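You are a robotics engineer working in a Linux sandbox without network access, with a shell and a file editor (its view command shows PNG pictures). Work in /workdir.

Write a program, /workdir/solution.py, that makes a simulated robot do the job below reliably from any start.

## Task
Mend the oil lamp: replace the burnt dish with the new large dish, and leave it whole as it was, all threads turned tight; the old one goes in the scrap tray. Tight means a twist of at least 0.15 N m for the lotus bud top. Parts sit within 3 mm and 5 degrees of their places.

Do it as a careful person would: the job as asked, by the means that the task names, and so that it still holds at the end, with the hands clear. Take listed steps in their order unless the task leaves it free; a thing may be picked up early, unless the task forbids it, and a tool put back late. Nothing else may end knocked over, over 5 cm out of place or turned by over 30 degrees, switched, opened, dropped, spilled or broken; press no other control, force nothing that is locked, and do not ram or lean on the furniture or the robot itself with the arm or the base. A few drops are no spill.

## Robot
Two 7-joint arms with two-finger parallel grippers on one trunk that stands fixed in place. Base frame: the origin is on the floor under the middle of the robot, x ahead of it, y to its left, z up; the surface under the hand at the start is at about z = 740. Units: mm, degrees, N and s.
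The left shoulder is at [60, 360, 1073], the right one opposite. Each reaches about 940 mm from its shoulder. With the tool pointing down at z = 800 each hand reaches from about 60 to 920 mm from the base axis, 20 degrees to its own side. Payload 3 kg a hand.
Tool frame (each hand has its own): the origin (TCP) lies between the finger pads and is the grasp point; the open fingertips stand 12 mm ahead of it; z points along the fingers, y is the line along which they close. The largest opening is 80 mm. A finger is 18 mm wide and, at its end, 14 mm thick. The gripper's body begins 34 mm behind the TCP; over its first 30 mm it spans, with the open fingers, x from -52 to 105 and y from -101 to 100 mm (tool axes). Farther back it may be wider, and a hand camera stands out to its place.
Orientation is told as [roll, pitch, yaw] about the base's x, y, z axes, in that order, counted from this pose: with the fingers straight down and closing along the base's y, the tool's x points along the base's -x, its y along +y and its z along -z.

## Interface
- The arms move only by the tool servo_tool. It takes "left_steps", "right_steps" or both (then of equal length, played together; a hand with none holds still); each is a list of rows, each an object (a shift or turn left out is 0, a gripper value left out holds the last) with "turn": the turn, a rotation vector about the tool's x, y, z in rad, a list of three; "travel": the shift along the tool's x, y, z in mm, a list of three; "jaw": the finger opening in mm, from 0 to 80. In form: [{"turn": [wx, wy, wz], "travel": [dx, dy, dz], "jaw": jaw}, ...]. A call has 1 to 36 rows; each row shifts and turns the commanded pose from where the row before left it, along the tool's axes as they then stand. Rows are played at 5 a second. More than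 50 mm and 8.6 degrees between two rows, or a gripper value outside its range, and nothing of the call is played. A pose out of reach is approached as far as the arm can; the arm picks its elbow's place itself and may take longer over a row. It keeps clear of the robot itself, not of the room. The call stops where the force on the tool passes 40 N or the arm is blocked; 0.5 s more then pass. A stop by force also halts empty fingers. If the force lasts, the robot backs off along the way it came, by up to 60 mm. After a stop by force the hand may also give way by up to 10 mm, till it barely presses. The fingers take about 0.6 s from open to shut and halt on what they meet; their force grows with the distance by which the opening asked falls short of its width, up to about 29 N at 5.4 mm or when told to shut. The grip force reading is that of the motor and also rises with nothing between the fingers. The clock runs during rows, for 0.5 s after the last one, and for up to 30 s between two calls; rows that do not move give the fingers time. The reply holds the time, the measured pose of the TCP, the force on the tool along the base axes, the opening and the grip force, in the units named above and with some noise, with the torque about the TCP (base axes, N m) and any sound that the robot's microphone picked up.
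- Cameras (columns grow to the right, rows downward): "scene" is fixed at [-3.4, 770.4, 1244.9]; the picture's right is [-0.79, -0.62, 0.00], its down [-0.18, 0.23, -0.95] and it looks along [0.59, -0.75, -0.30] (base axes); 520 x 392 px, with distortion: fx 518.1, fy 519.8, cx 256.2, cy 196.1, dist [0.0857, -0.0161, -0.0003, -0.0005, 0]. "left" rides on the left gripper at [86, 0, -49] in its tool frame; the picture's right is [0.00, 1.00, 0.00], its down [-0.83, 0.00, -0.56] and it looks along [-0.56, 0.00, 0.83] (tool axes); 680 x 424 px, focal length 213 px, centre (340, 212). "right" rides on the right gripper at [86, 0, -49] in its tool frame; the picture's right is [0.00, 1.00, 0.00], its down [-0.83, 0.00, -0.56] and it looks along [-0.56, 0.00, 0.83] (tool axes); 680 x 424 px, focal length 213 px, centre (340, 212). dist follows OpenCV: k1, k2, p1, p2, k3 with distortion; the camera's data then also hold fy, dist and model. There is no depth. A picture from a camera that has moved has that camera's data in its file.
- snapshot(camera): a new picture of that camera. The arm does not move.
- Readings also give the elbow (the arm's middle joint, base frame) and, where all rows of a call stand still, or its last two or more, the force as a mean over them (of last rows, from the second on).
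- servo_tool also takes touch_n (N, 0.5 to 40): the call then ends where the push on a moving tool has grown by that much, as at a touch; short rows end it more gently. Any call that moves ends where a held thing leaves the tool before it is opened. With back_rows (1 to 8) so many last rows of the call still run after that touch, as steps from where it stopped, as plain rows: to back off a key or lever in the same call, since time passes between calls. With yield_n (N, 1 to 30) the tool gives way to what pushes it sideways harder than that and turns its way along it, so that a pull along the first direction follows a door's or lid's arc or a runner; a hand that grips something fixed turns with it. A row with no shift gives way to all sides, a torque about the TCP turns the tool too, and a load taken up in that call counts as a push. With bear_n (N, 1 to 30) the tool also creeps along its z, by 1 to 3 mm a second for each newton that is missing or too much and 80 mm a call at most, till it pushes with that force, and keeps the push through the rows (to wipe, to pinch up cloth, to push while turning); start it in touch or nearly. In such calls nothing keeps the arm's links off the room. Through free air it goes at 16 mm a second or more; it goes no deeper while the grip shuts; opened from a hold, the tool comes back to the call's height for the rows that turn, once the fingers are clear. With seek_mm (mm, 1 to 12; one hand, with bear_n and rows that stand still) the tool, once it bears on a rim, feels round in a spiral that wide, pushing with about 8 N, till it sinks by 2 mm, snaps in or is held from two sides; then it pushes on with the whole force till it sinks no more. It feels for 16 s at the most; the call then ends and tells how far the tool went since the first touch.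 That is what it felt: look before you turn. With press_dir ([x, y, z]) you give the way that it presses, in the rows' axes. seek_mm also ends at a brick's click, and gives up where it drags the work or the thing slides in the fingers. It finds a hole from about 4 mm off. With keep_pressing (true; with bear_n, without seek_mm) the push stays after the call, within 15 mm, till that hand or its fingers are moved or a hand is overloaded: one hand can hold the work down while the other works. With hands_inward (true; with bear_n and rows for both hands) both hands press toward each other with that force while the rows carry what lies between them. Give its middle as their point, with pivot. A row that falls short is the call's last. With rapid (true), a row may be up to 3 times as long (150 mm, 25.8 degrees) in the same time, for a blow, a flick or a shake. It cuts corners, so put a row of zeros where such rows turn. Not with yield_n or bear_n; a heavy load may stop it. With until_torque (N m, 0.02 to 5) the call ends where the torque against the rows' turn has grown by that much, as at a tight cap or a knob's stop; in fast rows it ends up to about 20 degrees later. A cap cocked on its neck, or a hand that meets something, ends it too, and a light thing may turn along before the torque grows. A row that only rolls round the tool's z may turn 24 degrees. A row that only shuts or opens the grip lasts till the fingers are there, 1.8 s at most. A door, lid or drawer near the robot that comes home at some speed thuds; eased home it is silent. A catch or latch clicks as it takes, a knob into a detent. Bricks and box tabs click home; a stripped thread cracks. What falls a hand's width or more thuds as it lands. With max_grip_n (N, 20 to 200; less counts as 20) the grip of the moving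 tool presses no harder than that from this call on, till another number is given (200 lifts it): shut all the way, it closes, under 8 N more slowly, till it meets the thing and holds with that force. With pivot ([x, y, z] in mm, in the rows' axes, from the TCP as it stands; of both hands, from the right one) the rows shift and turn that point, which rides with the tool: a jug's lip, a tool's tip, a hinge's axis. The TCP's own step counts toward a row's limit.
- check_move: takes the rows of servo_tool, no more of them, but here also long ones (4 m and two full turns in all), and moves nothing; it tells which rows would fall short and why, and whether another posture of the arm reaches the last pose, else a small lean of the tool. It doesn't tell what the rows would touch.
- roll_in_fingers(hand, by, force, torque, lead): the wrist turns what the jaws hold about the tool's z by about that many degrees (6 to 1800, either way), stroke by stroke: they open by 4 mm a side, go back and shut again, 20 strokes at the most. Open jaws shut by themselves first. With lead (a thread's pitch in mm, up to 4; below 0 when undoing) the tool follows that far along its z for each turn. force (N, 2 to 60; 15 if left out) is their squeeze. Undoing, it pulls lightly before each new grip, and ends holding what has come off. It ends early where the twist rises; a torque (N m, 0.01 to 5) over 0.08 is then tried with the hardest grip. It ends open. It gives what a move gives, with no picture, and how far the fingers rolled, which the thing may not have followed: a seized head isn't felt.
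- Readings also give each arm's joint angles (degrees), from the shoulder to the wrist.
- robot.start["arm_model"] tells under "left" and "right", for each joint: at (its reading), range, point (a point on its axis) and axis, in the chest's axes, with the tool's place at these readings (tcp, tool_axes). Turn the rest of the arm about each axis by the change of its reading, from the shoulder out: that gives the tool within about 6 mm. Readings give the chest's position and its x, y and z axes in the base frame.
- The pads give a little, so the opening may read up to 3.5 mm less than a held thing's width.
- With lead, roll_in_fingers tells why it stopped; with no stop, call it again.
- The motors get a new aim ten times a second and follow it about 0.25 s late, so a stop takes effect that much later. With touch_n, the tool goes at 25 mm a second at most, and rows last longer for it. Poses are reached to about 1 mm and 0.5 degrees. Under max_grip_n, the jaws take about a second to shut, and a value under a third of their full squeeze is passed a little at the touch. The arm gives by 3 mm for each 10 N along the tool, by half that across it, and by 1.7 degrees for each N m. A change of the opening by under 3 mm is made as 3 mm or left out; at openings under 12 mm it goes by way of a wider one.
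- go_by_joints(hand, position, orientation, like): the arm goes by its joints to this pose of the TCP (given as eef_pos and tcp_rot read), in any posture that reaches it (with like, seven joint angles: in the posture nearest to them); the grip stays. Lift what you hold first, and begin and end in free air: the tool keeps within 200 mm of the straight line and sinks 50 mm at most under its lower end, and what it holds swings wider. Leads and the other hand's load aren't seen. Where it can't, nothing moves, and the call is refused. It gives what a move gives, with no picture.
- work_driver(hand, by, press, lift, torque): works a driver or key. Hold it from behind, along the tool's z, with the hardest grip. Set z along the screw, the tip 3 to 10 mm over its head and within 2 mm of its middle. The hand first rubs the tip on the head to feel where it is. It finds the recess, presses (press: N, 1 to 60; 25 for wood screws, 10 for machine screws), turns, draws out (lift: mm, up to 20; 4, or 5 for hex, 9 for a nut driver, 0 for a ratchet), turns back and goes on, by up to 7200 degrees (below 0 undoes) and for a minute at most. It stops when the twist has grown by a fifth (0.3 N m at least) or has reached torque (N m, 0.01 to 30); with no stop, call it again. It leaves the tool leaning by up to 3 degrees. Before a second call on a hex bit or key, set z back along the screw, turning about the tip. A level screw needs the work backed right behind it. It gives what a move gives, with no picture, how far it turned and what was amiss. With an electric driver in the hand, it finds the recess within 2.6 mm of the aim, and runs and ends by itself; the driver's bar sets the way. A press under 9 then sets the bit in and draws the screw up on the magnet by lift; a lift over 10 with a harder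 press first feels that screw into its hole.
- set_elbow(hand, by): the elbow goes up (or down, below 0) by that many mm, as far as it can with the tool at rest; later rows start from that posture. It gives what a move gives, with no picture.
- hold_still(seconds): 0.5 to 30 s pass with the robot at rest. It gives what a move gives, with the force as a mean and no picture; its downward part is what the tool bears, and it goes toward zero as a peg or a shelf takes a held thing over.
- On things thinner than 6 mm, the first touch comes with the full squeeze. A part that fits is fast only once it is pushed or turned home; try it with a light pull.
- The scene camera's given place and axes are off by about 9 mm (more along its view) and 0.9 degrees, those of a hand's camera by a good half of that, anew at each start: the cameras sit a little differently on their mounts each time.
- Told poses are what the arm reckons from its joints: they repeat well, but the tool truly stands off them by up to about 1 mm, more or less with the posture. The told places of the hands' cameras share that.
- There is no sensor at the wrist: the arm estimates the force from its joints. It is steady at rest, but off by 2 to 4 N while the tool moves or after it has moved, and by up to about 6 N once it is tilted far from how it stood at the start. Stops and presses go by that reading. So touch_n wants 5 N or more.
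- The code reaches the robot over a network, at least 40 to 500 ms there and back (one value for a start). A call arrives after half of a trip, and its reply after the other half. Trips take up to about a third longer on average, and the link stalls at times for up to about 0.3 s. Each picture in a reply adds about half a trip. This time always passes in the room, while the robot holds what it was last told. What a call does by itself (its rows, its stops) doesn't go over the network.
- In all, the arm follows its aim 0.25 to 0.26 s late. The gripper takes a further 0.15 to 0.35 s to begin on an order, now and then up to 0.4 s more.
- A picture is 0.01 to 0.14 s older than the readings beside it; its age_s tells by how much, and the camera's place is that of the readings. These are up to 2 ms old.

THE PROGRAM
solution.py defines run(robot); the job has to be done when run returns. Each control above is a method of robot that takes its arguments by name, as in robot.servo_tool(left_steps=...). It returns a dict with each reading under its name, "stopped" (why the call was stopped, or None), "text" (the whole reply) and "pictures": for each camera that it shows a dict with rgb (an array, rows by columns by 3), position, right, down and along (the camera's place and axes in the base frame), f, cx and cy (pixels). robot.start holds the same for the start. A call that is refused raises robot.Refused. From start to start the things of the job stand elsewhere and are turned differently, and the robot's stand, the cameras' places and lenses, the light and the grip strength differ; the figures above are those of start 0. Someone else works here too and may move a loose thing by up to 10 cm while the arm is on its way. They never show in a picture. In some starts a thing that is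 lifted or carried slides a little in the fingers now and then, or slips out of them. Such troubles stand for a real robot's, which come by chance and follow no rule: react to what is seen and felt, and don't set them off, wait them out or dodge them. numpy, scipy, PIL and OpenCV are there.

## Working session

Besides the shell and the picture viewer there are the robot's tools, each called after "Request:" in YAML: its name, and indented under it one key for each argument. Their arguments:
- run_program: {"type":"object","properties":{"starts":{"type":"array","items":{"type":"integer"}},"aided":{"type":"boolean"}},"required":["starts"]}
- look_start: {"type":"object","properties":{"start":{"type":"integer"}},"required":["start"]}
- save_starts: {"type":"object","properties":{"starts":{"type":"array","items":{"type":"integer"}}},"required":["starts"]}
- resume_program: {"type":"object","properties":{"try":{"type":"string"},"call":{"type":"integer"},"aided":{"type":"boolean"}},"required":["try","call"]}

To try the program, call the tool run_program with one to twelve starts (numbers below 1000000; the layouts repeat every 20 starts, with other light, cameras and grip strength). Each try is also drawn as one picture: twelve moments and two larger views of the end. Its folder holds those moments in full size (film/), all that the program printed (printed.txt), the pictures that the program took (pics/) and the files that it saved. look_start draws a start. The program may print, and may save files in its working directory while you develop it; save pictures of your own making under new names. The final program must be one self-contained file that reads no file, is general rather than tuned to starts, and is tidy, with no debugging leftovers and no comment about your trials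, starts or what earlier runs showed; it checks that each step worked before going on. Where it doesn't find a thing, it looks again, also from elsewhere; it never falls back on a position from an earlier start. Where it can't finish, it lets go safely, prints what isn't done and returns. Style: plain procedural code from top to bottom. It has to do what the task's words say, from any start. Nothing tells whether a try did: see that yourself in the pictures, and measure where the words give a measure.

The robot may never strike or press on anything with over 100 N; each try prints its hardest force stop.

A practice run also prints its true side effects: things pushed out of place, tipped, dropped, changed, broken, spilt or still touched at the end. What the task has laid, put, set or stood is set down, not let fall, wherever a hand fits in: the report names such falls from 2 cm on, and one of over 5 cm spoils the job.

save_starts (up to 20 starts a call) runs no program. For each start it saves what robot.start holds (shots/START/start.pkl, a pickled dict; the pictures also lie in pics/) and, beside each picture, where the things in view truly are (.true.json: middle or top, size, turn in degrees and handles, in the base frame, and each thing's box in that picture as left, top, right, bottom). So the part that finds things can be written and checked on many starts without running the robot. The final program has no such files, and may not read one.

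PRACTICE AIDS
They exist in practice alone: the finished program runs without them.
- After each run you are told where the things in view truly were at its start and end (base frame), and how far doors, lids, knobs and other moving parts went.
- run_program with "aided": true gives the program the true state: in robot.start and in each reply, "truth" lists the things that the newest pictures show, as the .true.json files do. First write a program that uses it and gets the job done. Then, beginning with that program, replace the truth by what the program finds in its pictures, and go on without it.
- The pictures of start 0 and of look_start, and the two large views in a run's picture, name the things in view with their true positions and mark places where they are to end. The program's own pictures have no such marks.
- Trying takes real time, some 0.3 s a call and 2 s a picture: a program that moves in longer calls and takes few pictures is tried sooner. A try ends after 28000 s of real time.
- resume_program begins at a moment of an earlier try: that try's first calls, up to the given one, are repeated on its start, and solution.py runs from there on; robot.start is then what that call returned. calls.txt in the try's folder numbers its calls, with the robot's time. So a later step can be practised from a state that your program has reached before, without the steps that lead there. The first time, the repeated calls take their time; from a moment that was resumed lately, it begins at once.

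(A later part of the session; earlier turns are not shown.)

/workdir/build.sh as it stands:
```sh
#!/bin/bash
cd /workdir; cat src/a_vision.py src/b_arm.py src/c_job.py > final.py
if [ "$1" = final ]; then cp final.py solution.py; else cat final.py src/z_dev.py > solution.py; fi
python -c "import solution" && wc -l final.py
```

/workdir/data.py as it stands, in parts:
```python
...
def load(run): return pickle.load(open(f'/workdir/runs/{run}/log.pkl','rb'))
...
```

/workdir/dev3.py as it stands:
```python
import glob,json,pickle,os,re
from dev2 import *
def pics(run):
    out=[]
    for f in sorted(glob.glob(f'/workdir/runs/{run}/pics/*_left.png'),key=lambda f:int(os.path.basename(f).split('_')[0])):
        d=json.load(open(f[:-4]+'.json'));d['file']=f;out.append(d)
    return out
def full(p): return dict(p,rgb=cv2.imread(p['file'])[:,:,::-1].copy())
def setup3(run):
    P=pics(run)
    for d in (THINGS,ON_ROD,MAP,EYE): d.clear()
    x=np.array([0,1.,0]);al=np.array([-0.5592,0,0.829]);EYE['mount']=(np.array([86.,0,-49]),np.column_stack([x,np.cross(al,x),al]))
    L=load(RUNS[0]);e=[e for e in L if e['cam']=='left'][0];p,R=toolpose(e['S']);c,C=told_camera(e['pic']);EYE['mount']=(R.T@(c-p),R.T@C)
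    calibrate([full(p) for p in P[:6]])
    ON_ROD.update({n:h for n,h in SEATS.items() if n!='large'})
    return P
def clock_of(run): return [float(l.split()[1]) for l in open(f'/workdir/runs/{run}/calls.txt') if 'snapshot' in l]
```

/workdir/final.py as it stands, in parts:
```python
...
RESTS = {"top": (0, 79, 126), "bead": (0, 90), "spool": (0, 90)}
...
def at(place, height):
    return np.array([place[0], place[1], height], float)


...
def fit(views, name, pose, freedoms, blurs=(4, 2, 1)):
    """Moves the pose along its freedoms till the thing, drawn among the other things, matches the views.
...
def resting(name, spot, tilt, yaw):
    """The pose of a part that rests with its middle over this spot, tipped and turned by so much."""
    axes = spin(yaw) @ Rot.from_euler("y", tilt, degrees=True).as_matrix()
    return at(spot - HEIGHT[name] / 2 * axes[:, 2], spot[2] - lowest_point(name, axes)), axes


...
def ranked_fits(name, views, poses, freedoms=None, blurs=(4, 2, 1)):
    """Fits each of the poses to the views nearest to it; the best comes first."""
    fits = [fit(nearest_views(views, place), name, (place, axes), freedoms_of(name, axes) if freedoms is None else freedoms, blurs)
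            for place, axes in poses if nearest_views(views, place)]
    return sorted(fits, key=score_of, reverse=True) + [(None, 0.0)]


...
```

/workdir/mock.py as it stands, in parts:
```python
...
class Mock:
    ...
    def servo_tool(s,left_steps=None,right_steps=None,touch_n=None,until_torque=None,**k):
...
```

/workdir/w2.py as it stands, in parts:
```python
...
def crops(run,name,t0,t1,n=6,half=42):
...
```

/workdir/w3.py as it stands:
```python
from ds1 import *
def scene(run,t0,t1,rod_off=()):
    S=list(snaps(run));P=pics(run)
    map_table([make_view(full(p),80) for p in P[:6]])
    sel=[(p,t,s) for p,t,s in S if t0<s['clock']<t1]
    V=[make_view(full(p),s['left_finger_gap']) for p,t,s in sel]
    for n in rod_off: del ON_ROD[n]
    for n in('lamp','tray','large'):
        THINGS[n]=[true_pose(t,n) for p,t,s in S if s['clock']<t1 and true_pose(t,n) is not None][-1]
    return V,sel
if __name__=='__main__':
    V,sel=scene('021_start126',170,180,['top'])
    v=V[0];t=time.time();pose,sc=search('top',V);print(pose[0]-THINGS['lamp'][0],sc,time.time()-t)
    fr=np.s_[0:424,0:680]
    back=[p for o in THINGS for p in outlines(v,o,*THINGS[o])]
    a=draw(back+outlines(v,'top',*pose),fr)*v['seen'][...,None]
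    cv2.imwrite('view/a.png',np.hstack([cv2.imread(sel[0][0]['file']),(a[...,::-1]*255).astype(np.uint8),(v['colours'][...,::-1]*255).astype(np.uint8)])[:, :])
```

View /tmp/v.png

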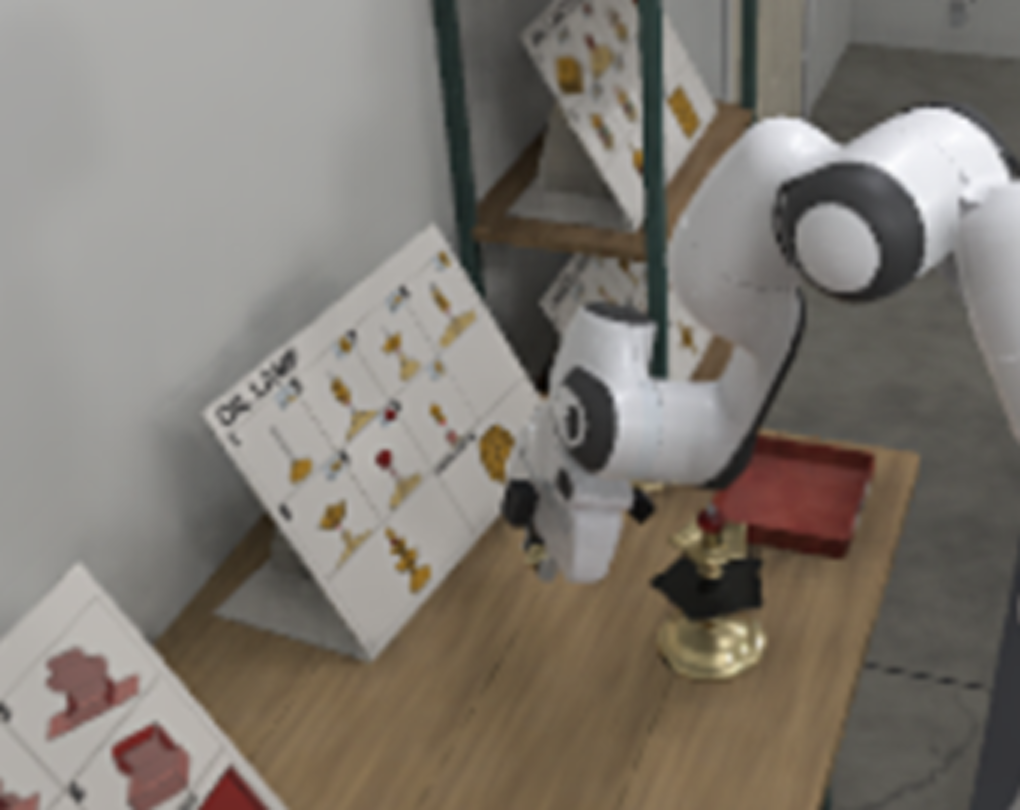

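```bash
cd /workdir; cat > fa.py <<'E'
import pickle,numpy as np,kin,glob,sys,re
def balls(q):
    p,R,P,A=kin.fk(np.radians(q));W=P[4]
    return p,np.array([W,W-85*A[5],W-95*A[5]+100*A[4],W+250*A[4]]),np.array([55,52,35,60]),P,A
if __name__=='__main__':
  for d in sorted(sum([glob.glob(f'runs/{r}_start*') for r in sys.argv[1:]],[])):
    try: L=pickle.load(open(d+'/log.pkl','rb'))
    except Exception: continue
    lamp=None;best=(999,);Q=[];sw=[]
    for i,(n,kw,x) in enumerate(L):
        for t in x.get('truth') or []:
            if t['name']=='oil lamp foot': lamp=np.array(t['centre'][:2])
        if 'left_joint angles' in x:
            q=x['left_joint angles'];Q.append(q);p,B,r,P,A=balls(q)
            a=(P[4]-P[0]);a/=np.linalg.norm(a);e=P[3]-P[0];e-=a*(a@e);u=np.array([0,0,1.])-a*a[2];sw.append(np.degrees(np.arctan2(np.cross(u,e)@a,u@e)))
            if lamp is None: continue
            c=(np.hypot(np.linalg.norm(B[:,:2]-lamp,axis=1),np.clip(B[:,2]-920,0,None))-r)
            if c.min()<best[0]: best=(round(c.min()),int(c.argmin()),i,p.round().tolist())
    Q=np.array(Q);print(d[5:],lamp,best,'q1',Q[:,0].min(),Q[:,0].max(),'q3',Q[:,2].min(),Q[:,2].max(),'q6',Q[:,5].min(),'swivel',round(min(sw)),round(max(sw)))
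E
python fa.py 016 017 018 020 021 022
```

```text
016_start0 [543. 202.] (52, 1, 88, [661.0, 380.0, 755.0]) q1 -27.9 13.3 q3 -2.3 41.7 q6 6.0 swivel -22 10
016_start12 [592. -35.] (105, 0, 129, [591.0, -37.0, 837.0]) q1 -8.9 34.7 q3 -8.8 52.4 q6 -3.9 swivel -42 5
016_start16 [407.  52.] (71, 0, 209, [364.0, -138.0, 759.0]) q1 -4.5 39.1 q3 -2.5 34.5 q6 5.6 swivel -16 7
016_start3 [688. 269.] (101, 0, 292, [688.0, 268.0, 833.0]) q1 -34.1 43.7 q3 -26.1 47.5 q6 9.7 swivel -24 14
017_start101 [527. 138.] (34, 1, 203, [703.0, 141.0, 760.0]) q1 -8.6 28.0 q3 -6.2 34.2 q6 5.8 swivel -8 7
017_start102 [497.  93.] (50, 0, 143, [580.0, -121.0, 764.0]) q1 -6.4 34.2 q3 -2.4 37.7 q6 7.7 swivel -16 7
017_start104 [446. 161.] (11, 1, 66, [601.0, 220.0, 758.0]) q1 -6.3 25.2 q3 -1.9 23.5 q6 13.7 swivel -4 7
017_start105 [604. 208.] (70, 0, 139, [572.0, -20.0, 764.0]) q1 -32.5 22.8 q3 -7.4 49.2 q6 11.1 swivel -16 8
017_start106 [427. 102.] (94, 0, 203, [303.0, 20.0, 759.0]) q1 -3.8 37.1 q3 -3.1 27.6 q6 5.7 swivel -18 6
017_start107 [577. 183.] (10, 0, 141, [573.0, 28.0, 764.0]) q1 -30.2 27.5 q3 -5.4 49.6 q6 6.4 swivel -13 8
017_start108 [446. 200.] (27, 1, 69, [621.0, 219.0, 759.0]) q1 -5.1 27.0 q3 -4.7 22.4 q6 25.4 swivel -6 7
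017_start109 [375. 162.] (11, 1, 200, [539.0, 160.0, 758.0]) q1 -8.4 44.6 q3 -13.6 32.0 q6 10.2 swivel -18 11
018_start104 [445. 161.] (35, 1, 84, [601.0, 281.0, 752.0]) q1 -8.3 25.3 q3 -1.9 23.5 q6 13.9 swivel -3 7
018_start108 [447. 199.] (25, 1, 67, [620.0, 220.0, 758.0]) q1 -5.1 27.3 q3 -4.9 22.3 q6 24.9 swivel -6 7
018_start110 [653. 254.] (176, 0, 20, [654.0, 254.0, 928.0]) q1 -33.6 12.5 q3 -3.3 46.7 q6 34.2 swivel -20 7
018_start111 [486.  89.] (10, 1, 89, [639.0, 160.0, 754.0]) q1 -4.7 21.2 q3 -2.4 34.4 q6 7.0 swivel -3 7
018_start113 [384. 219.] (14, 1, 84, [520.0, 319.0, 753.0]) q1 -15.6 44.1 q3 -23.1 25.7 q6 12.5 swivel -8 12
018_start114 [537. 124.] (57, 1, 84, [641.0, 300.0, 753.0]) q1 -17.1 14.3 q3 -1.6 43.6 q6 8.6 swivel -9 7
020_start120 [542. 202.] (91, 0, 151, [495.0, -27.0, 770.0]) q1 -9.8 26.1 q3 -17.8 27.9 q6 5.4 swivel -6 7
020_start121 [566. 409.] (34, 1, 68, [700.0, 139.0, 759.0]) q1 -26.0 107.9 q3 -113.6 34.5 q6 6.1 swivel -28 15
020_start122 [497.  92.] (96, 0, 153, [498.0, 91.0, 833.0]) q1 -6.4 43.2 q3 -12.1 37.7 q6 8.0 swivel -15 7
020_start123 [536. 454.] (86, 0, 225, [739.0, 440.0, 769.0]) q1 -31.6 24.8 q3 -24.8 44.3 q6 19.1 swivel -22 7
021_start124 [446. 160.] (155, 0, 358, [447.0, 160.0, 904.0]) q1 -5.6 75.8 q3 -49.0 22.7 q6 32.0 swivel -16 12
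021_start125 [602. 200.] (101, 0, 182, [601.0, 199.0, 836.0]) q1 -27.1 23.4 q3 -9.0 43.6 q6 9.1 swivel -14 7
021_start126 [426. 102.] (147, 0, 115, [425.0, 101.0, 892.0]) q1 -5.3 143.2 q3 -129.6 24.7 q6 19.6 swivel -38 51
021_start127 [576. 184.] (93, 1, 130, [541.0, 359.0, 754.0]) q1 -23.4 24.4 q3 -12.3 42.6 q6 14.1 swivel -15 7
022_start104 [445. 161.] (-1, 1, 260, [623.0, 98.0, 788.0]) q1 -6.3 163.8 q3 -147.0 23.3 q6 -20.5 swivel -67 41
022_start108 [447. 200.] (1, 1, 116, [633.0, 193.0, 796.0]) q1 -19.5 34.5 q3 -20.9 23.2 q6 5.1 swivel -9 9
```

```bash
cd /workdir; cat > fa2.py <<'E'
import pickle,numpy as np,kin,glob,sys,math
from fa import balls
from scipy.spatial.transform import Rotation as Rot
UP=np.array([0,0,1.]);S=np.array([60,360,1073.])
def pred(p,R,stay=0.0):
    z=R[:,2];hub=p-207*z;out=(hub-S)*[1,1,0];out/=np.linalg.norm(out);wrist=hub-88*out
    for _ in range(3):
        line=S-wrist;d=np.linalg.norm(line)
        rise=math.asin(line[2]/d)+math.acos(min((393**2+d*d-327**2)/(2*393*d),1))+math.radians(12)
        h=line*[1,1,0];h/=np.linalg.norm(h)
        f=math.cos(rise)*h+math.sin(rise)*UP
        u=f+stay*h;u=u-(u@z)*z;u/=np.linalg.norm(u);wrist=hub+88*u
    return wrist,wrist-85*np.cross(z,u),math.degrees(math.acos(-f@z))*np.sign(f@u)
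rows=[]
for d in sorted(sum([glob.glob(f'runs/{r}_start*') for r in ('016','017','018','020','021','022')],[])):
    try: L=pickle.load(open(d+'/log.pkl','rb'))
    except Exception: continue
    for n,kw,x in L:
        if 'left_joint angles' in x and x['left_eef_pos'][2]<790:
            q=x['left_joint angles'];p,R,_,_=kin.fk(np.radians(q));_,B,r,P,A=balls(q)
            rows.append([q[5],q[4],q[2]]+[np.linalg.norm(pred(p,R,s)[1]-B[1]) for s in (0,.1,.2,.3,.5)]+[pred(p,R,.2)[2],B[1][2]-pred(p,R,.2)[1][2],B[1][2]])
rows=np.array(rows);rows=rows[np.abs(rows[:,2])<60]
for lo,hi in((-40,5),(5,10),(10,15),(15,25),(25,40),(40,90)):
    r=rows[(rows[:,0]>=lo)&(rows[:,0]<hi)]
    if len(r): print(lo,hi,len(r),'q5',r[:,1].min(),r[:,1].max(),'med',np.median(r[:,3:8],0).round(),'max',r[:,3:8].max(0).round(),'q6pred',r[:,8].min().round(),r[:,8].max().round(),'dz',r[:,9].min().round(),'z',r[:,10].min().round())
E
python fa2.py
```

```text
-40 5 11 q5 -58.8 100.5 med [64. 38. 39.  9. 41.] max [115.  76.  54.  72. 106.] q6pred 11.0 22.0 dz -17.0 z 913.0
5 10 79 q5 -48.3 9.2 med [14. 13. 14. 14. 15.] max [87. 61. 46. 47. 47.] q6pred 5.0 15.0 dz -4.0 z 942.0
10 15 46 q5 -36.9 9.1 med [12. 12.  9. 12. 12.] max [62. 60. 60. 59. 59.] q6pred 7.0 16.0 dz -0.0 z 920.0
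15 25 60 q5 -41.9 75.7 med [17. 11. 13. 15. 19.] max [79. 79. 79. 79. 79.] q6pred 13.0 32.0 dz -3.0 z 924.0
25 40 78 q5 -32.2 67.8 med [17.  8. 11. 13. 21.] max [67. 67. 67. 67. 67.] q6pred 22.0 48.0 dz -2.0 z 943.0
40 90 239 q5 -119.6 80.5 med [ 4.  9. 17. 22. 32.] max [19. 18. 27. 36. 53.] q6pred 40.0 72.0 dz -7.0 z 918.0
```

```bash
cd /workdir; cat > solution.py <<'E'
import numpy as np
from scipy.spatial.transform import Rotation as Rot
def run(robot):
    s=robot.start
    R=Rot.from_euler("xyz",s["left_tcp_rot"],degrees=True).as_matrix()@np.diag([-1,1,-1])
    d=1080-s["left_eef_pos"][2]
    r=robot.servo_tool(left_steps=[{"travel":(R.T@[0,0,d/8]).tolist()}]*8)
    print(r["left_eef_pos"],r["left_joint angles"],r["clock"])
    r=robot.go_by_joints(hand="left",position=[423.8,338.1,1090.5],orientation=[0,0,0],like=[2.48,-33.81,0.88,148.27,0.51,65.53,2.97])
    print(r["text"][:900])
    r=robot.servo_tool(left_steps=[{"travel":[0,0,10]},{}])
    print(r["left_eef_pos"],r["left_joint angles"],r["clock"],r["left_wrist_force"])
E
sed -n 245,252p runs/022_start104/calls.txt | cut -c1-120
```

```text
245 476.5 s snapshot
246 476.9 s check_move
247 477.0 s check_move
248 477.1 s check_move
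249 481.3 s servo_tool
250 481.4 s snapshot
251 483.2 s servo_tool
252 485.2 s servo_tool
```

Request:
resume_program:
  try: "022_start104"
  call: 205

```text
start 104: the program ran to its end; ended at 429 s after 3 calls; force stops 0; side effects: ol small is still touched; picture: runs/023_start104/film.png
truly, at the start (base frame, mm): oil lamp foot middle [445.0, 161.0, 830.0], turned 123.0 degrees; large dish middle [596.0, -37.0, 754.0], turned 111.0 degrees; lamp spool middle [445.0, 161.0, 850.0], turned 123.0 degrees; small dish middle [449.0, 164.0, 877.0], turned 123.0 degrees; red enamel bead middle [445.0, 161.0, 900.0], turned 123.0 degrees; lotus bud top middle [445.0, 161.0, 929.0], turned 123.0 degrees; burnt dish middle [450.0, 165.0, 823.0], turned 123.0 degrees; scrap top [371.0, -100.0, 744.0], turned -90.0 degrees; scrap tray middle [371.0, -100.0, 755.0], turned -90.0 degrees
truly, at the end (base frame, mm): oil lamp foot middle [445.0, 161.0, 830.0], turned 124.0 degrees; lamp stem middle [445.0, 160.0, 793.0], turned 123.0 degrees; large dish middle [596.0, -37.0, 754.0], turned 111.0 degrees; lamp spool middle [445.0, 160.0, 850.0], turned 121.0 degrees; small dish middle [436.0, 336.0, 1072.0], turned 61.0 degrees; red enamel bead middle [480.0, 360.0, 749.0], turned 150.0 degrees; lotus bud top middle [600.0, 242.0, 760.0], turned 103.0 degrees; burnt dish middle [450.0, 164.0, 823.0], turned 123.0 degrees; scrap top [371.0, -101.0, 744.0], turned -90.0 degrees; red gift box right inner wall middle [403.0, 459.0, 741.0], turned to 0.0 degrees (shut 90.0, open 0.0)
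truly, parts that move: red gift box right inner wall turns from 90 (shut) to 0 (open) degrees: 0 at the start, 0 to 0 on the way, 0 at the end; red gift box right wall top turns from 90 (shut) to 0 (open) degrees: 0 at the start, 0 to 0 on the way, 0 at the end; red gift box right back ear turns from 90 (shut) to 0 (open) degrees: 0 at the start, 0 to 0 on the way, 0 at the end; red gift box right lid wing turns from 90 (shut) to 0 (open) degrees: 0 at the start, 0 to 0 on the way, 0 at the end; red gift box right outer wall turns from 90 (shut) to 0 (open) degrees: -0 at the start, -0 to -0 on the way, -0 at the end; red gift box right front ear turns from 90 (shut) to 0 (open) degrees: -0 at the start, -0 to -0 on the way, -0 at the end; red gift box back wall turns from 90 (shut) to 0 (open) degrees: -0 at the start, -0 to -0 on the way, -0 at the end; red gift box tuck flap turns from 90 (shut) to 0 (open) degrees: -0 at the start, -0 to -0 on the way, -0 at the end
[599.0, 361.6, 1079.7] [82.3, -26.9, -86.6, 122.6, 15.2, 58.4, 84.3] 424.2
clock: 427.7
left_eef_pos: [424.0, 338.0, 1090.6]
left_tcp_rot: [0.1, 0.0, -0.1]
left_wrist_force: [1.9, 0.5, 0.2]
left_wrist_torque: [-0.09, 0.32, 0.16]
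left_finger_gap: 23.0
left_grasp_force: 43.7
left_joint angles: [2.3, -33.7, 1.1, 148.2, 0.5, 65.5, 2.9]
left_elbow: [-47.0, 363.1, 1381.8]
right_eef_pos: [330.5, -499.8, 1179.8]
right_tcp_rot: [0.0, -0.1, 0.0]
right_wrist_force: [0.5, -0.2, -0.2]
right_wrist_torque: [0.03, 0.11, 0.0]
right_finger_gap: 80.0
right_grasp_force: 0.0
right_joint angles: [0.2, -50.3, -19.0, 143.0, -14.6, 85.8, -11.1]
right_elbow: [-133.1, -388.0, 1335.0]
chest position: [0.2, -0.1, 1072.9]
chest axes: [[1.0, 0.0001, 0.0], [-0.0001, 1.0, 0.0], [0.0, 0.0, 1.0]]
hardest press of base, trunk or arm so far: 51 N
stops so far: 2
[424.2, 338.2, 1080.8] [2.4, -33.3, 1.0, 149.3, 0.5, 64.0, 3.0] 428.7 [0.8, 1.6, 0.7]
```

```bash
cd /workdir; ./build.sh; cat w4.py; echo ------; cat w5.py; echo -----; cat data.py; ls runs/022_start108/pics | head -60 | tr '\n' ' '
```

```text
1206 final.py
from w3 import *
def desc(name,r):
    if r[0] is None: return 'None'
    p,s=r;a=p[1][:,2];return f"s{s:.2f} mid {middle_of(name,p).round(1)} tilt {tilt_of(p[1]):.0f} head {np.degrees(np.arctan2(a[1],a[0])):.0f}"
CASES=[('020_start120','top',150,163,['top']),('021_start124','top',142,151,['top']),('021_start125','top',130,138,['top']),('021_start126','top',149,158,['top']),('021_start127','top',154,164,['top'])]
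if __name__=='__main__':
  for run,name,t0,t1,off in CASES:
    V,sel=scene(run,t0,t1,off);tr=[t for t in sel[0][1] if t['name']==NAMES[name]]
    print(run,len(V),[(t['centre'],t['tilt'],t['yaw']) for t in tr])
    t=time.time();sp=likely_spots(name,V)
    print('  table',desc(name,best_rest(name,V,sp)),round(time.time()-t,1))
    for tilt in RESTS[name]:
        print('     ',desc(name,ranked_fits(name,V,[resting(name,sp[0],tilt,y) for y in range(0,360 if tilt else 1,45)],None,(4,2))[0]))
    pl,ax=THINGS['lamp']
    print('  rod',desc(name,ranked_fits(name,V,[(pl+seat_of(name)*UP,ax)],[],(2,))[0]))
    for dish in('small','burnt'):
        t=time.time();print('  ',dish,desc(name,best_rest(name,V,[pose_of(dish)[0]+PLATE*UP+r*spin(a)[:,0] for r in range(25,int(RADIUS[dish])-15,14) for a in range(0,360,30)])),round(time.time()-t,1))
------
from w4 import *
import dev2
for run,name,t0,t1,off in [('021_start126','top',149,194,['top']),('021_start127','top',154,210,['top'])]:
    V,sel=scene(run,t0,t1,off);c=np.array([t for t in sel[0][1] if t['name']==NAMES[name]][0]['centre'])
    for k in range(3,len(V)):
      for VV in (V[:3]+[V[k]],[V[k]]):
        print(run[-3:],sel[k][2]['clock'],len(VV),' | '.join(desc(name,ranked_fits(name,VV,[resting(name,at(c,740),tilt,y) for y in range(0,360 if tilt else 1,45)],None,(4,2))[0]).replace('mid ','') for tilt in RESTS[name]))
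-----
import pickle,numpy as np,glob
from scipy.spatial.transform import Rotation as Rot
R0=np.diag([-1.,1.,-1.])
def rpy2R(r): return Rot.from_euler('xyz',r,degrees=True).as_matrix()@R0
RUNS={i:f'010_start{i}' for i in range(10)}
RUNS.update({i:f'012_start{i}' for i in range(10,14)});RUNS.update({i:f'013_start{i}' for i in range(14,18)})
def load(run): return pickle.load(open(f'/workdir/runs/{run}/log.pkl','rb'))
def tr(e,name):
    for t in e['truth'] or []:
        if t['name']==name: return t
def anytr(L,name):
    for e in L:
        t=tr(e,name)
        if t: return t
000_left.json 000_left.png 000_right.json 000_right.png 000_scene.json 000_scene.png 004_left.json 004_left.png 006_left.json 006_left.png 009_left.json 009_left.png 011_left.json 011_left.png 013_left.json 013_left.png 017_left.json 017_left.png 021_left.json 021_left.png 023_left.json 023_left.png 026_left.json 026_left.png 028_left.json 028_left.png 030_left.json 030_left.png 037_left.json 037_left.png 042_left.json 042_left.png 047_left.json 047_left.png 052_left.json 052_left.png 057_left.json 057_left.png 062_left.json 062_left.png 067_left.json 067_left.png 072_left.json 072_left.png 082_left.json 082_left.png 085_left.json 085_left.png 087_left.json 087_left.png 092_left.json 092_left.png 095_left.json 095_left.png 100_left.json 100_left.png 105_left.json 105_left.png 109_left.json 109_left.png 
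```

```bash
cd /workdir; cat w3.py; echo ----; cat dev2.py; echo ----; cat w2.py
```

```text
from ds1 import *
def scene(run,t0,t1,rod_off=()):
    S=list(snaps(run));P=pics(run)
    map_table([make_view(full(p),80) for p in P[:6]])
    sel=[(p,t,s) for p,t,s in S if t0<s['clock']<t1]
    V=[make_view(full(p),s['left_finger_gap']) for p,t,s in sel]
    for n in rod_off: del ON_ROD[n]
    for n in('lamp','tray','large'):
        THINGS[n]=[true_pose(t,n) for p,t,s in S if s['clock']<t1 and true_pose(t,n) is not None][-1]
    return V,sel
if __name__=='__main__':
    V,sel=scene('021_start126',170,180,['top'])
    v=V[0];t=time.time();pose,sc=search('top',V);print(pose[0]-THINGS['lamp'][0],sc,time.time()-t)
    fr=np.s_[0:424,0:680]
    back=[p for o in THINGS for p in outlines(v,o,*THINGS[o])]
    a=draw(back+outlines(v,'top',*pose),fr)*v['seen'][...,None]
    cv2.imwrite('view/a.png',np.hstack([cv2.imread(sel[0][0]['file']),(a[...,::-1]*255).astype(np.uint8),(v['colours'][...,::-1]*255).astype(np.uint8)])[:, :])
----
from data import *
import cv2,sys,time
exec(open('/workdir/src/a_vision.py').read())
def toolpose(S): return np.array(S['left_eef_pos']),rpy2R(S['left_tcp_rot'])
def setup(L):
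    V=[e for e in L if e['cam']=='left' and e['tag'] in('start','survey')][:6]
    p,R=toolpose(V[0]['S']);c,C=told_camera(V[0]['pic'])
    for d in (THINGS,ON_ROD,MAP,EYE): d.clear()
    EYE['mount']=(R.T@(c-p),R.T@C)
    calibrate([e['pic'] for e in V])
    ON_ROD.update({n:h for n,h in SEATS.items() if n!='large'})
    return [make_view(e['pic'],80) for e in V]
def sheet(ims,cols,out='/workdir/view/a.png',W=None):
    if W: ims=[cv2.resize(i,None,fx=min(W[0]/i.shape[1],W[1]/i.shape[0]),fy=min(W[0]/i.shape[1],W[1]/i.shape[0]),interpolation=cv2.INTER_AREA) for i in ims]
    H=max(i.shape[0] for i in ims);W=max(i.shape[1] for i in ims)
    ims=[cv2.copyMakeBorder(i,0,H-i.shape[0],0,W-i.shape[1],cv2.BORDER_CONSTANT) for i in ims]
    while len(ims)%cols: ims.append(np.zeros_like(ims[0]))
    cv2.imwrite(out,np.vstack([np.hstack(ims[i:i+cols]) for i in range(0,len(ims),cols)]))
def mapimg():
    im=np.dstack([np.clip((MAP['wall']-700)*.8,0,255),MAP['table']*90+np.minimum(MAP['room'],80)*2,MAP['table']*90]).astype(np.uint8)
    for n,(p,_) in THINGS.items():
        c=((p[:2]-GRID[0,0])/CELL).astype(int);cv2.circle(im,(int(c[1]),int(c[0])),int(RADIUS.get(n,62)/CELL),(0,0,255),1)
    return np.ascontiguousarray(im[::-1,::-1])
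----
from ds1 import *
import sys
def crops(run,name,t0,t1,n=6,half=42):
    out=[]
    for p,truth,S in snaps(run):
        t=[t for t in truth or [] if t['name']==NAMES[name]]
        if not t or not t0<S['clock']<t1: continue
        v=make_view(full(p),S['left_finger_gap']);c=np.array(t[0]['centre']);q=project(v,c);h=int(half*213/((c-v['at'])@v['axes'][:,2]))
        ims=[cv2.resize(cv2.getRectSubPix(x,(2*h,2*h),tuple(map(float,q))),(200,200),interpolation=cv2.INTER_CUBIC) for x in (cv2.imread(p['file']),(v['colours'][...,::-1]*255).astype(np.uint8).copy())]
        cv2.putText(ims[1],f"{S['clock']:.0f} d{np.linalg.norm(c-v['at']):.0f} t{t[0]['tilt']}",(3,14),0,.45,(255,255,255))
        out.append(np.vstack(ims))
    out=out[:n];return np.hstack(out+[np.zeros((400,200,3),np.uint8)]*(n-len(out)))
if __name__=='__main__':
    cv2.imwrite('view/a.png',np.vstack([crops('021_start127','top',150,215),crops('021_start126','top',140,200),np.hstack([crops('021_start124','top',140,200,3),crops('021_start124','bead',215,300,3)])]))
```

```bash
cd /workdir; cat ds1.py; cat > w7.py <<'E'
from w2 import *
cv2.imwrite('view/a.png',np.vstack([crops('022_start104','top',128,200,8),crops('022_start108','top',269,325,8)]))
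E
python w7.py
```

```text
from dev3 import *
NAMES = dict(lamp="oil lamp foot", large="large dish", burnt="burnt dish", small="small dish", spool="lamp spool", bead="red enamel bead", top="lotus bud top", tray="scrap")
def true_pose(truth,name):
    t=[t for t in truth or [] if t['name']==NAMES[name]]
    if not t: return None
    t=t[0];off={"large":5.9,"burnt":5.9,"small":3.9}.get(name,0);a=np.radians(t['yaw']-90)
    c=np.array(t.get('centre',t.get('top')),float)-off*np.array([np.cos(a),np.sin(a),0])
    if name=='tray': return at(c,TABLE),spin(t['yaw'])
    if t.get('tilt',0)>2: return None
    return c-UP*{'lamp':90}.get(name,HEIGHT.get(name,0)/2),spin(t['yaw']-90)
def snaps(run):
    P=setup3(run);L=pickle.load(open(f'/workdir/runs/{run}/log.pkl','rb'));k=0;last=L[0][2]
    for n,kw,r in L:
        if n=='snapshot':
            k+=1;yield P[k],r.get('truth'),last
        elif 'left_finger_gap' in r: last=r
if __name__=='__main__':
    out=[]
    for run in ['016_start0','016_start3','016_start12','016_start16']:
        for p,truth,S in snaps(run):
            lamp=true_pose(truth,'lamp');tool=np.array(S['left_eef_pos']);v=None
            for name in('large','small','burnt','spool','bead','top'):
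                tp=true_pose(truth,name)
                if tp is None or (lamp is not None and apart(tp[0],lamp[0])<8 and tp[0][2]<915): continue
                d=np.linalg.norm(tp[0]-tool)
                if d>130: continue
                if v is None:
                    v=make_view(full(p),S['left_finger_gap']);v['colours']=(v['colours']*255).astype(np.uint8);del v['ground']
                kind='held' if S['left_finger_gap']<GRIPS[name][1]+3 and d<40 else 'grip' if d<40 else 'hover'
                if kind=='hover' and S['left_finger_gap']<30: continue
                out.append(dict(run=run,file=p['file'],name=name,kind=kind,pose=tp,view=v,clock=S['clock']))
    pickle.dump(out,open('/tmp/ds1.pkl','wb'))
    import collections;print(collections.Counter((o['name'],o['kind']) for o in out))
```

View /workdir/view/a.png

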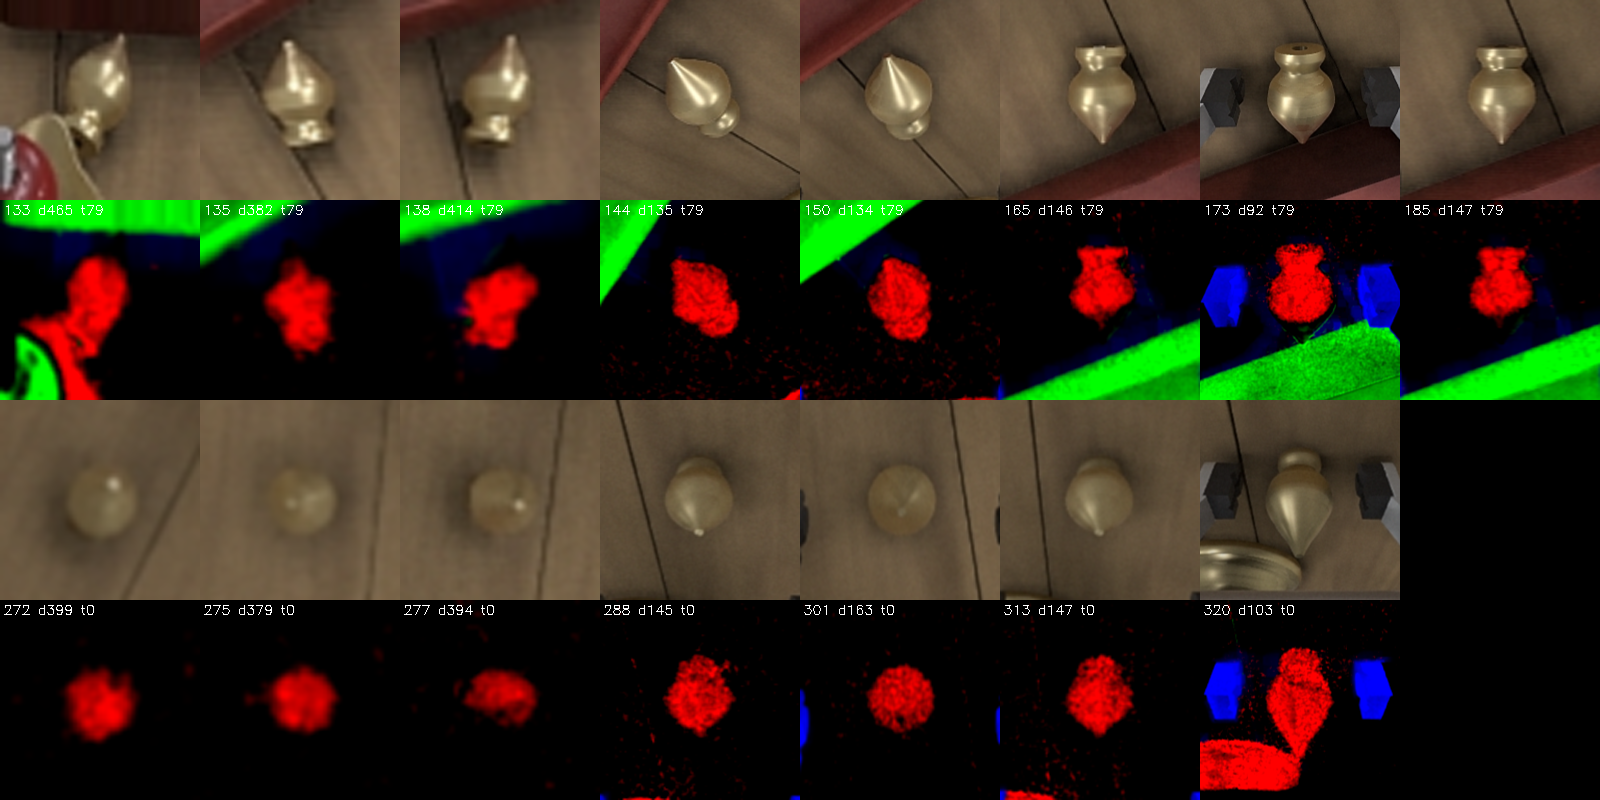

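```bash
cd /workdir; cat > w8.py <<'E'
from w4 import *
C=[('022_start104','top',128,200,['top']),('022_start108','top',269,322,['top']),('022_start108','top',130,153,['top']),('021_start126','top',149,194,['top']),('021_start127','top',154,210,['top']),('022_start104','top',343,365,['top'])]
for run,name,t0,t1,off in C[int(sys.argv[1])::2]:
    V,sel=scene(run,t0,t1,off);T=[t for t in sel[0][1] if t['name']==NAMES[name]][0];c=np.array(T['centre'])
    print(run,T['tilt'])
    for k in range(3,min(len(V),8)+1):
        VV=V[:k];o=[]
        for tilt in RESTS[name]:
            rough=ranked_fits(name,VV,[resting(name,at(c,740),tilt,y) for y in range(0,360 if tilt else 1,45)],[],(4,))
            p,s=ranked_fits(name,VV,[p for p,s in rough[:3] if p],None,(4,2))[0]
            per=[fit([v],name,p,[],(2,))[1] for v in VV]
            o.append(f'{tilt}: {s:.2f} m{np.mean(per):.2f}')
        print('  ',k,' | '.join(o),flush=True)
E
export OMP_NUM_THREADS=1; (timeout 500 python w8.py 0 > /tmp/a.txt 2>&1 & timeout 500 python w8.py 1 > /tmp/b.txt 2>&1; wait); cat /tmp/a.txt /tmp/b.txt
```

```text
022_start104 79
   3 0: 0.63 m0.65 | 79: 0.65 m0.58 | 126: 0.74 m0.66
   4 0: 0.66 m0.59 | 79: 0.77 m0.62 | 126: 0.76 m0.63
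   5 0: 0.61 m0.57 | 79: 0.77 m0.65 | 126: 0.72 m0.64
   6 0: 0.45 m0.52 | 79: 0.63 m0.61 | 126: 0.62 m0.56
   7 0: 0.47 m0.49 | 79: 0.70 m0.59 | 126: 0.75 m0.58
   8 0: 0.47 m0.48 | 79: 0.70 m0.57 | 126: 0.78 m0.59
022_start108 79
   3 0: 0.71 m0.71 | 79: 0.89 m0.89 | 126: 0.82 m0.82
   4 0: 0.61 m0.60 | 79: 0.88 m0.88 | 126: 0.74 m0.74
   5 0: 0.48 m0.54 | 79: 0.79 m0.84 | 126: 0.61 m0.59
021_start127 126
   3 0: 0.62 m0.53 | 79: 0.60 m0.51 | 126: 0.63 m0.54
   4 0: 0.76 m0.58 | 79: 0.72 m0.55 | 126: 0.77 m0.59
   5 0: 0.74 m0.60 | 79: 0.72 m0.57 | 126: 0.76 m0.61
   6 0: 0.69 m0.54 | 79: 0.73 m0.56 | 126: 0.80 m0.60
022_start108 0
   3 0: 0.78 m0.78 | 79: 0.64 m0.64 | 126: 0.67 m0.67
   4 0: 0.81 m0.78 | 79: 0.73 m0.59 | 126: 0.81 m0.67
   5 0: 0.81 m0.78 | 79: 0.60 m0.56 | 126: 0.67 m0.61
   6 0: 0.79 m0.78 | 79: 0.62 m0.56 | 126: 0.68 m0.64
   7 0: 0.84 m0.77 | 79: 0.71 m0.53 | 126: 0.70 m0.60
021_start126 79
   3 0: 0.59 m0.62 | 79: 0.72 m0.75 | 126: 0.67 m0.71
   4 0: 0.59 m0.59 | 79: 0.79 m0.75 | 126: 0.73 m0.68
   5 0: 0.54 m0.57 | 79: 0.78 m0.75 | 126: 0.69 m0.67
   6 0: 0.45 m0.54 | 79: 0.75 m0.75 | 126: 0.63 m0.64
022_start104 0
   3 0: 0.73 m0.73 | 79: 0.57 m0.57 | 126: 0.59 m0.59
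   4 0: 0.79 m0.74 | 79: 0.69 m0.56 | 126: 0.78 m0.61
   5 0: 0.71 m0.71 | 79: 0.72 m0.55 | 126: 0.69 m0.60
```

```bash
cd /workdir; python - <<'E'
import math,numpy as np
for hz in (900,930,965):
  o=[]
  for d in (300,350,400,450,500,550,600,650,700,750):
    span,drop=d-70,1073-hz;l=math.hypot(span,drop);r=math.atan2(drop,span)+math.acos(min((l*l+393**2-327**2)/(2*393*l),1))+.21
    o.append(round((math.cos(r)+.15)/math.sin(r),2))
  print(hz,o)
E
cat >> fa2.py <<'E'
def pred2(p,R):
    z=R[:,2];hub=p-207*z;inw=(S-hub)*[1,1,0];d=np.linalg.norm(inw)
    back=UP+inw/d*max(0.15,(d-350)/330);back-=z*(back@z);back/=np.linalg.norm(back)
    return hub+88*back+np.outer([0,85],np.cross(back,z))
rows=[]
for d in sorted(sum([glob.glob(f'runs/{r}_start*') for r in ('016','017','018','020','021','022')],[])):
    try: L=pickle.load(open(d+'/log.pkl','rb'))
    except Exception: continue
    for n,kw,x in L:
        if 'left_joint angles' in x and x['left_eef_pos'][2]<790:
            q=x['left_joint angles'];p,R,_,_=kin.fk(np.radians(q));_,B,r,P,A=balls(q)
            if abs(q[2])<60: rows.append([q[5],*np.linalg.norm(pred2(p,R)-B[:2],axis=1)])
rows=np.array(rows)
for lo,hi in((-40,5),(5,10),(10,15),(15,25),(25,40),(40,90)):
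    r=rows[(rows[:,0]>=lo)&(rows[:,0]<hi)];print(lo,hi,len(r),np.median(r[:,1:],0).round(),np.percentile(r[:,1:],90,0).round(),r[:,1:].max(0).round())
E
python fa2.py | tail -6
```

```text
900 [-0.09, 0.03, 0.15, 0.26, 0.37, 0.49, 0.63, 0.8, 1.04, 1.52]
930 [-0.01, 0.1, 0.21, 0.31, 0.42, 0.54, 0.67, 0.84, 1.08, 1.54]
965 [0.1, 0.19, 0.29, 0.39, 0.49, 0.6, 0.74, 0.91, 1.15, 1.6]
-40 5 11 [27. 37.] [70. 97.] [71. 98.]
5 10 79 [ 9. 13.] [27. 38.] [47. 65.]
10 15 46 [ 8. 10.] [38. 53.] [44. 61.]
15 25 60 [ 8. 11.] [23. 32.] [57. 79.]
25 40 78 [6. 9.] [22. 31.] [48. 67.]
40 90 239 [5. 7.] [ 9. 12.] [18. 24.]
```

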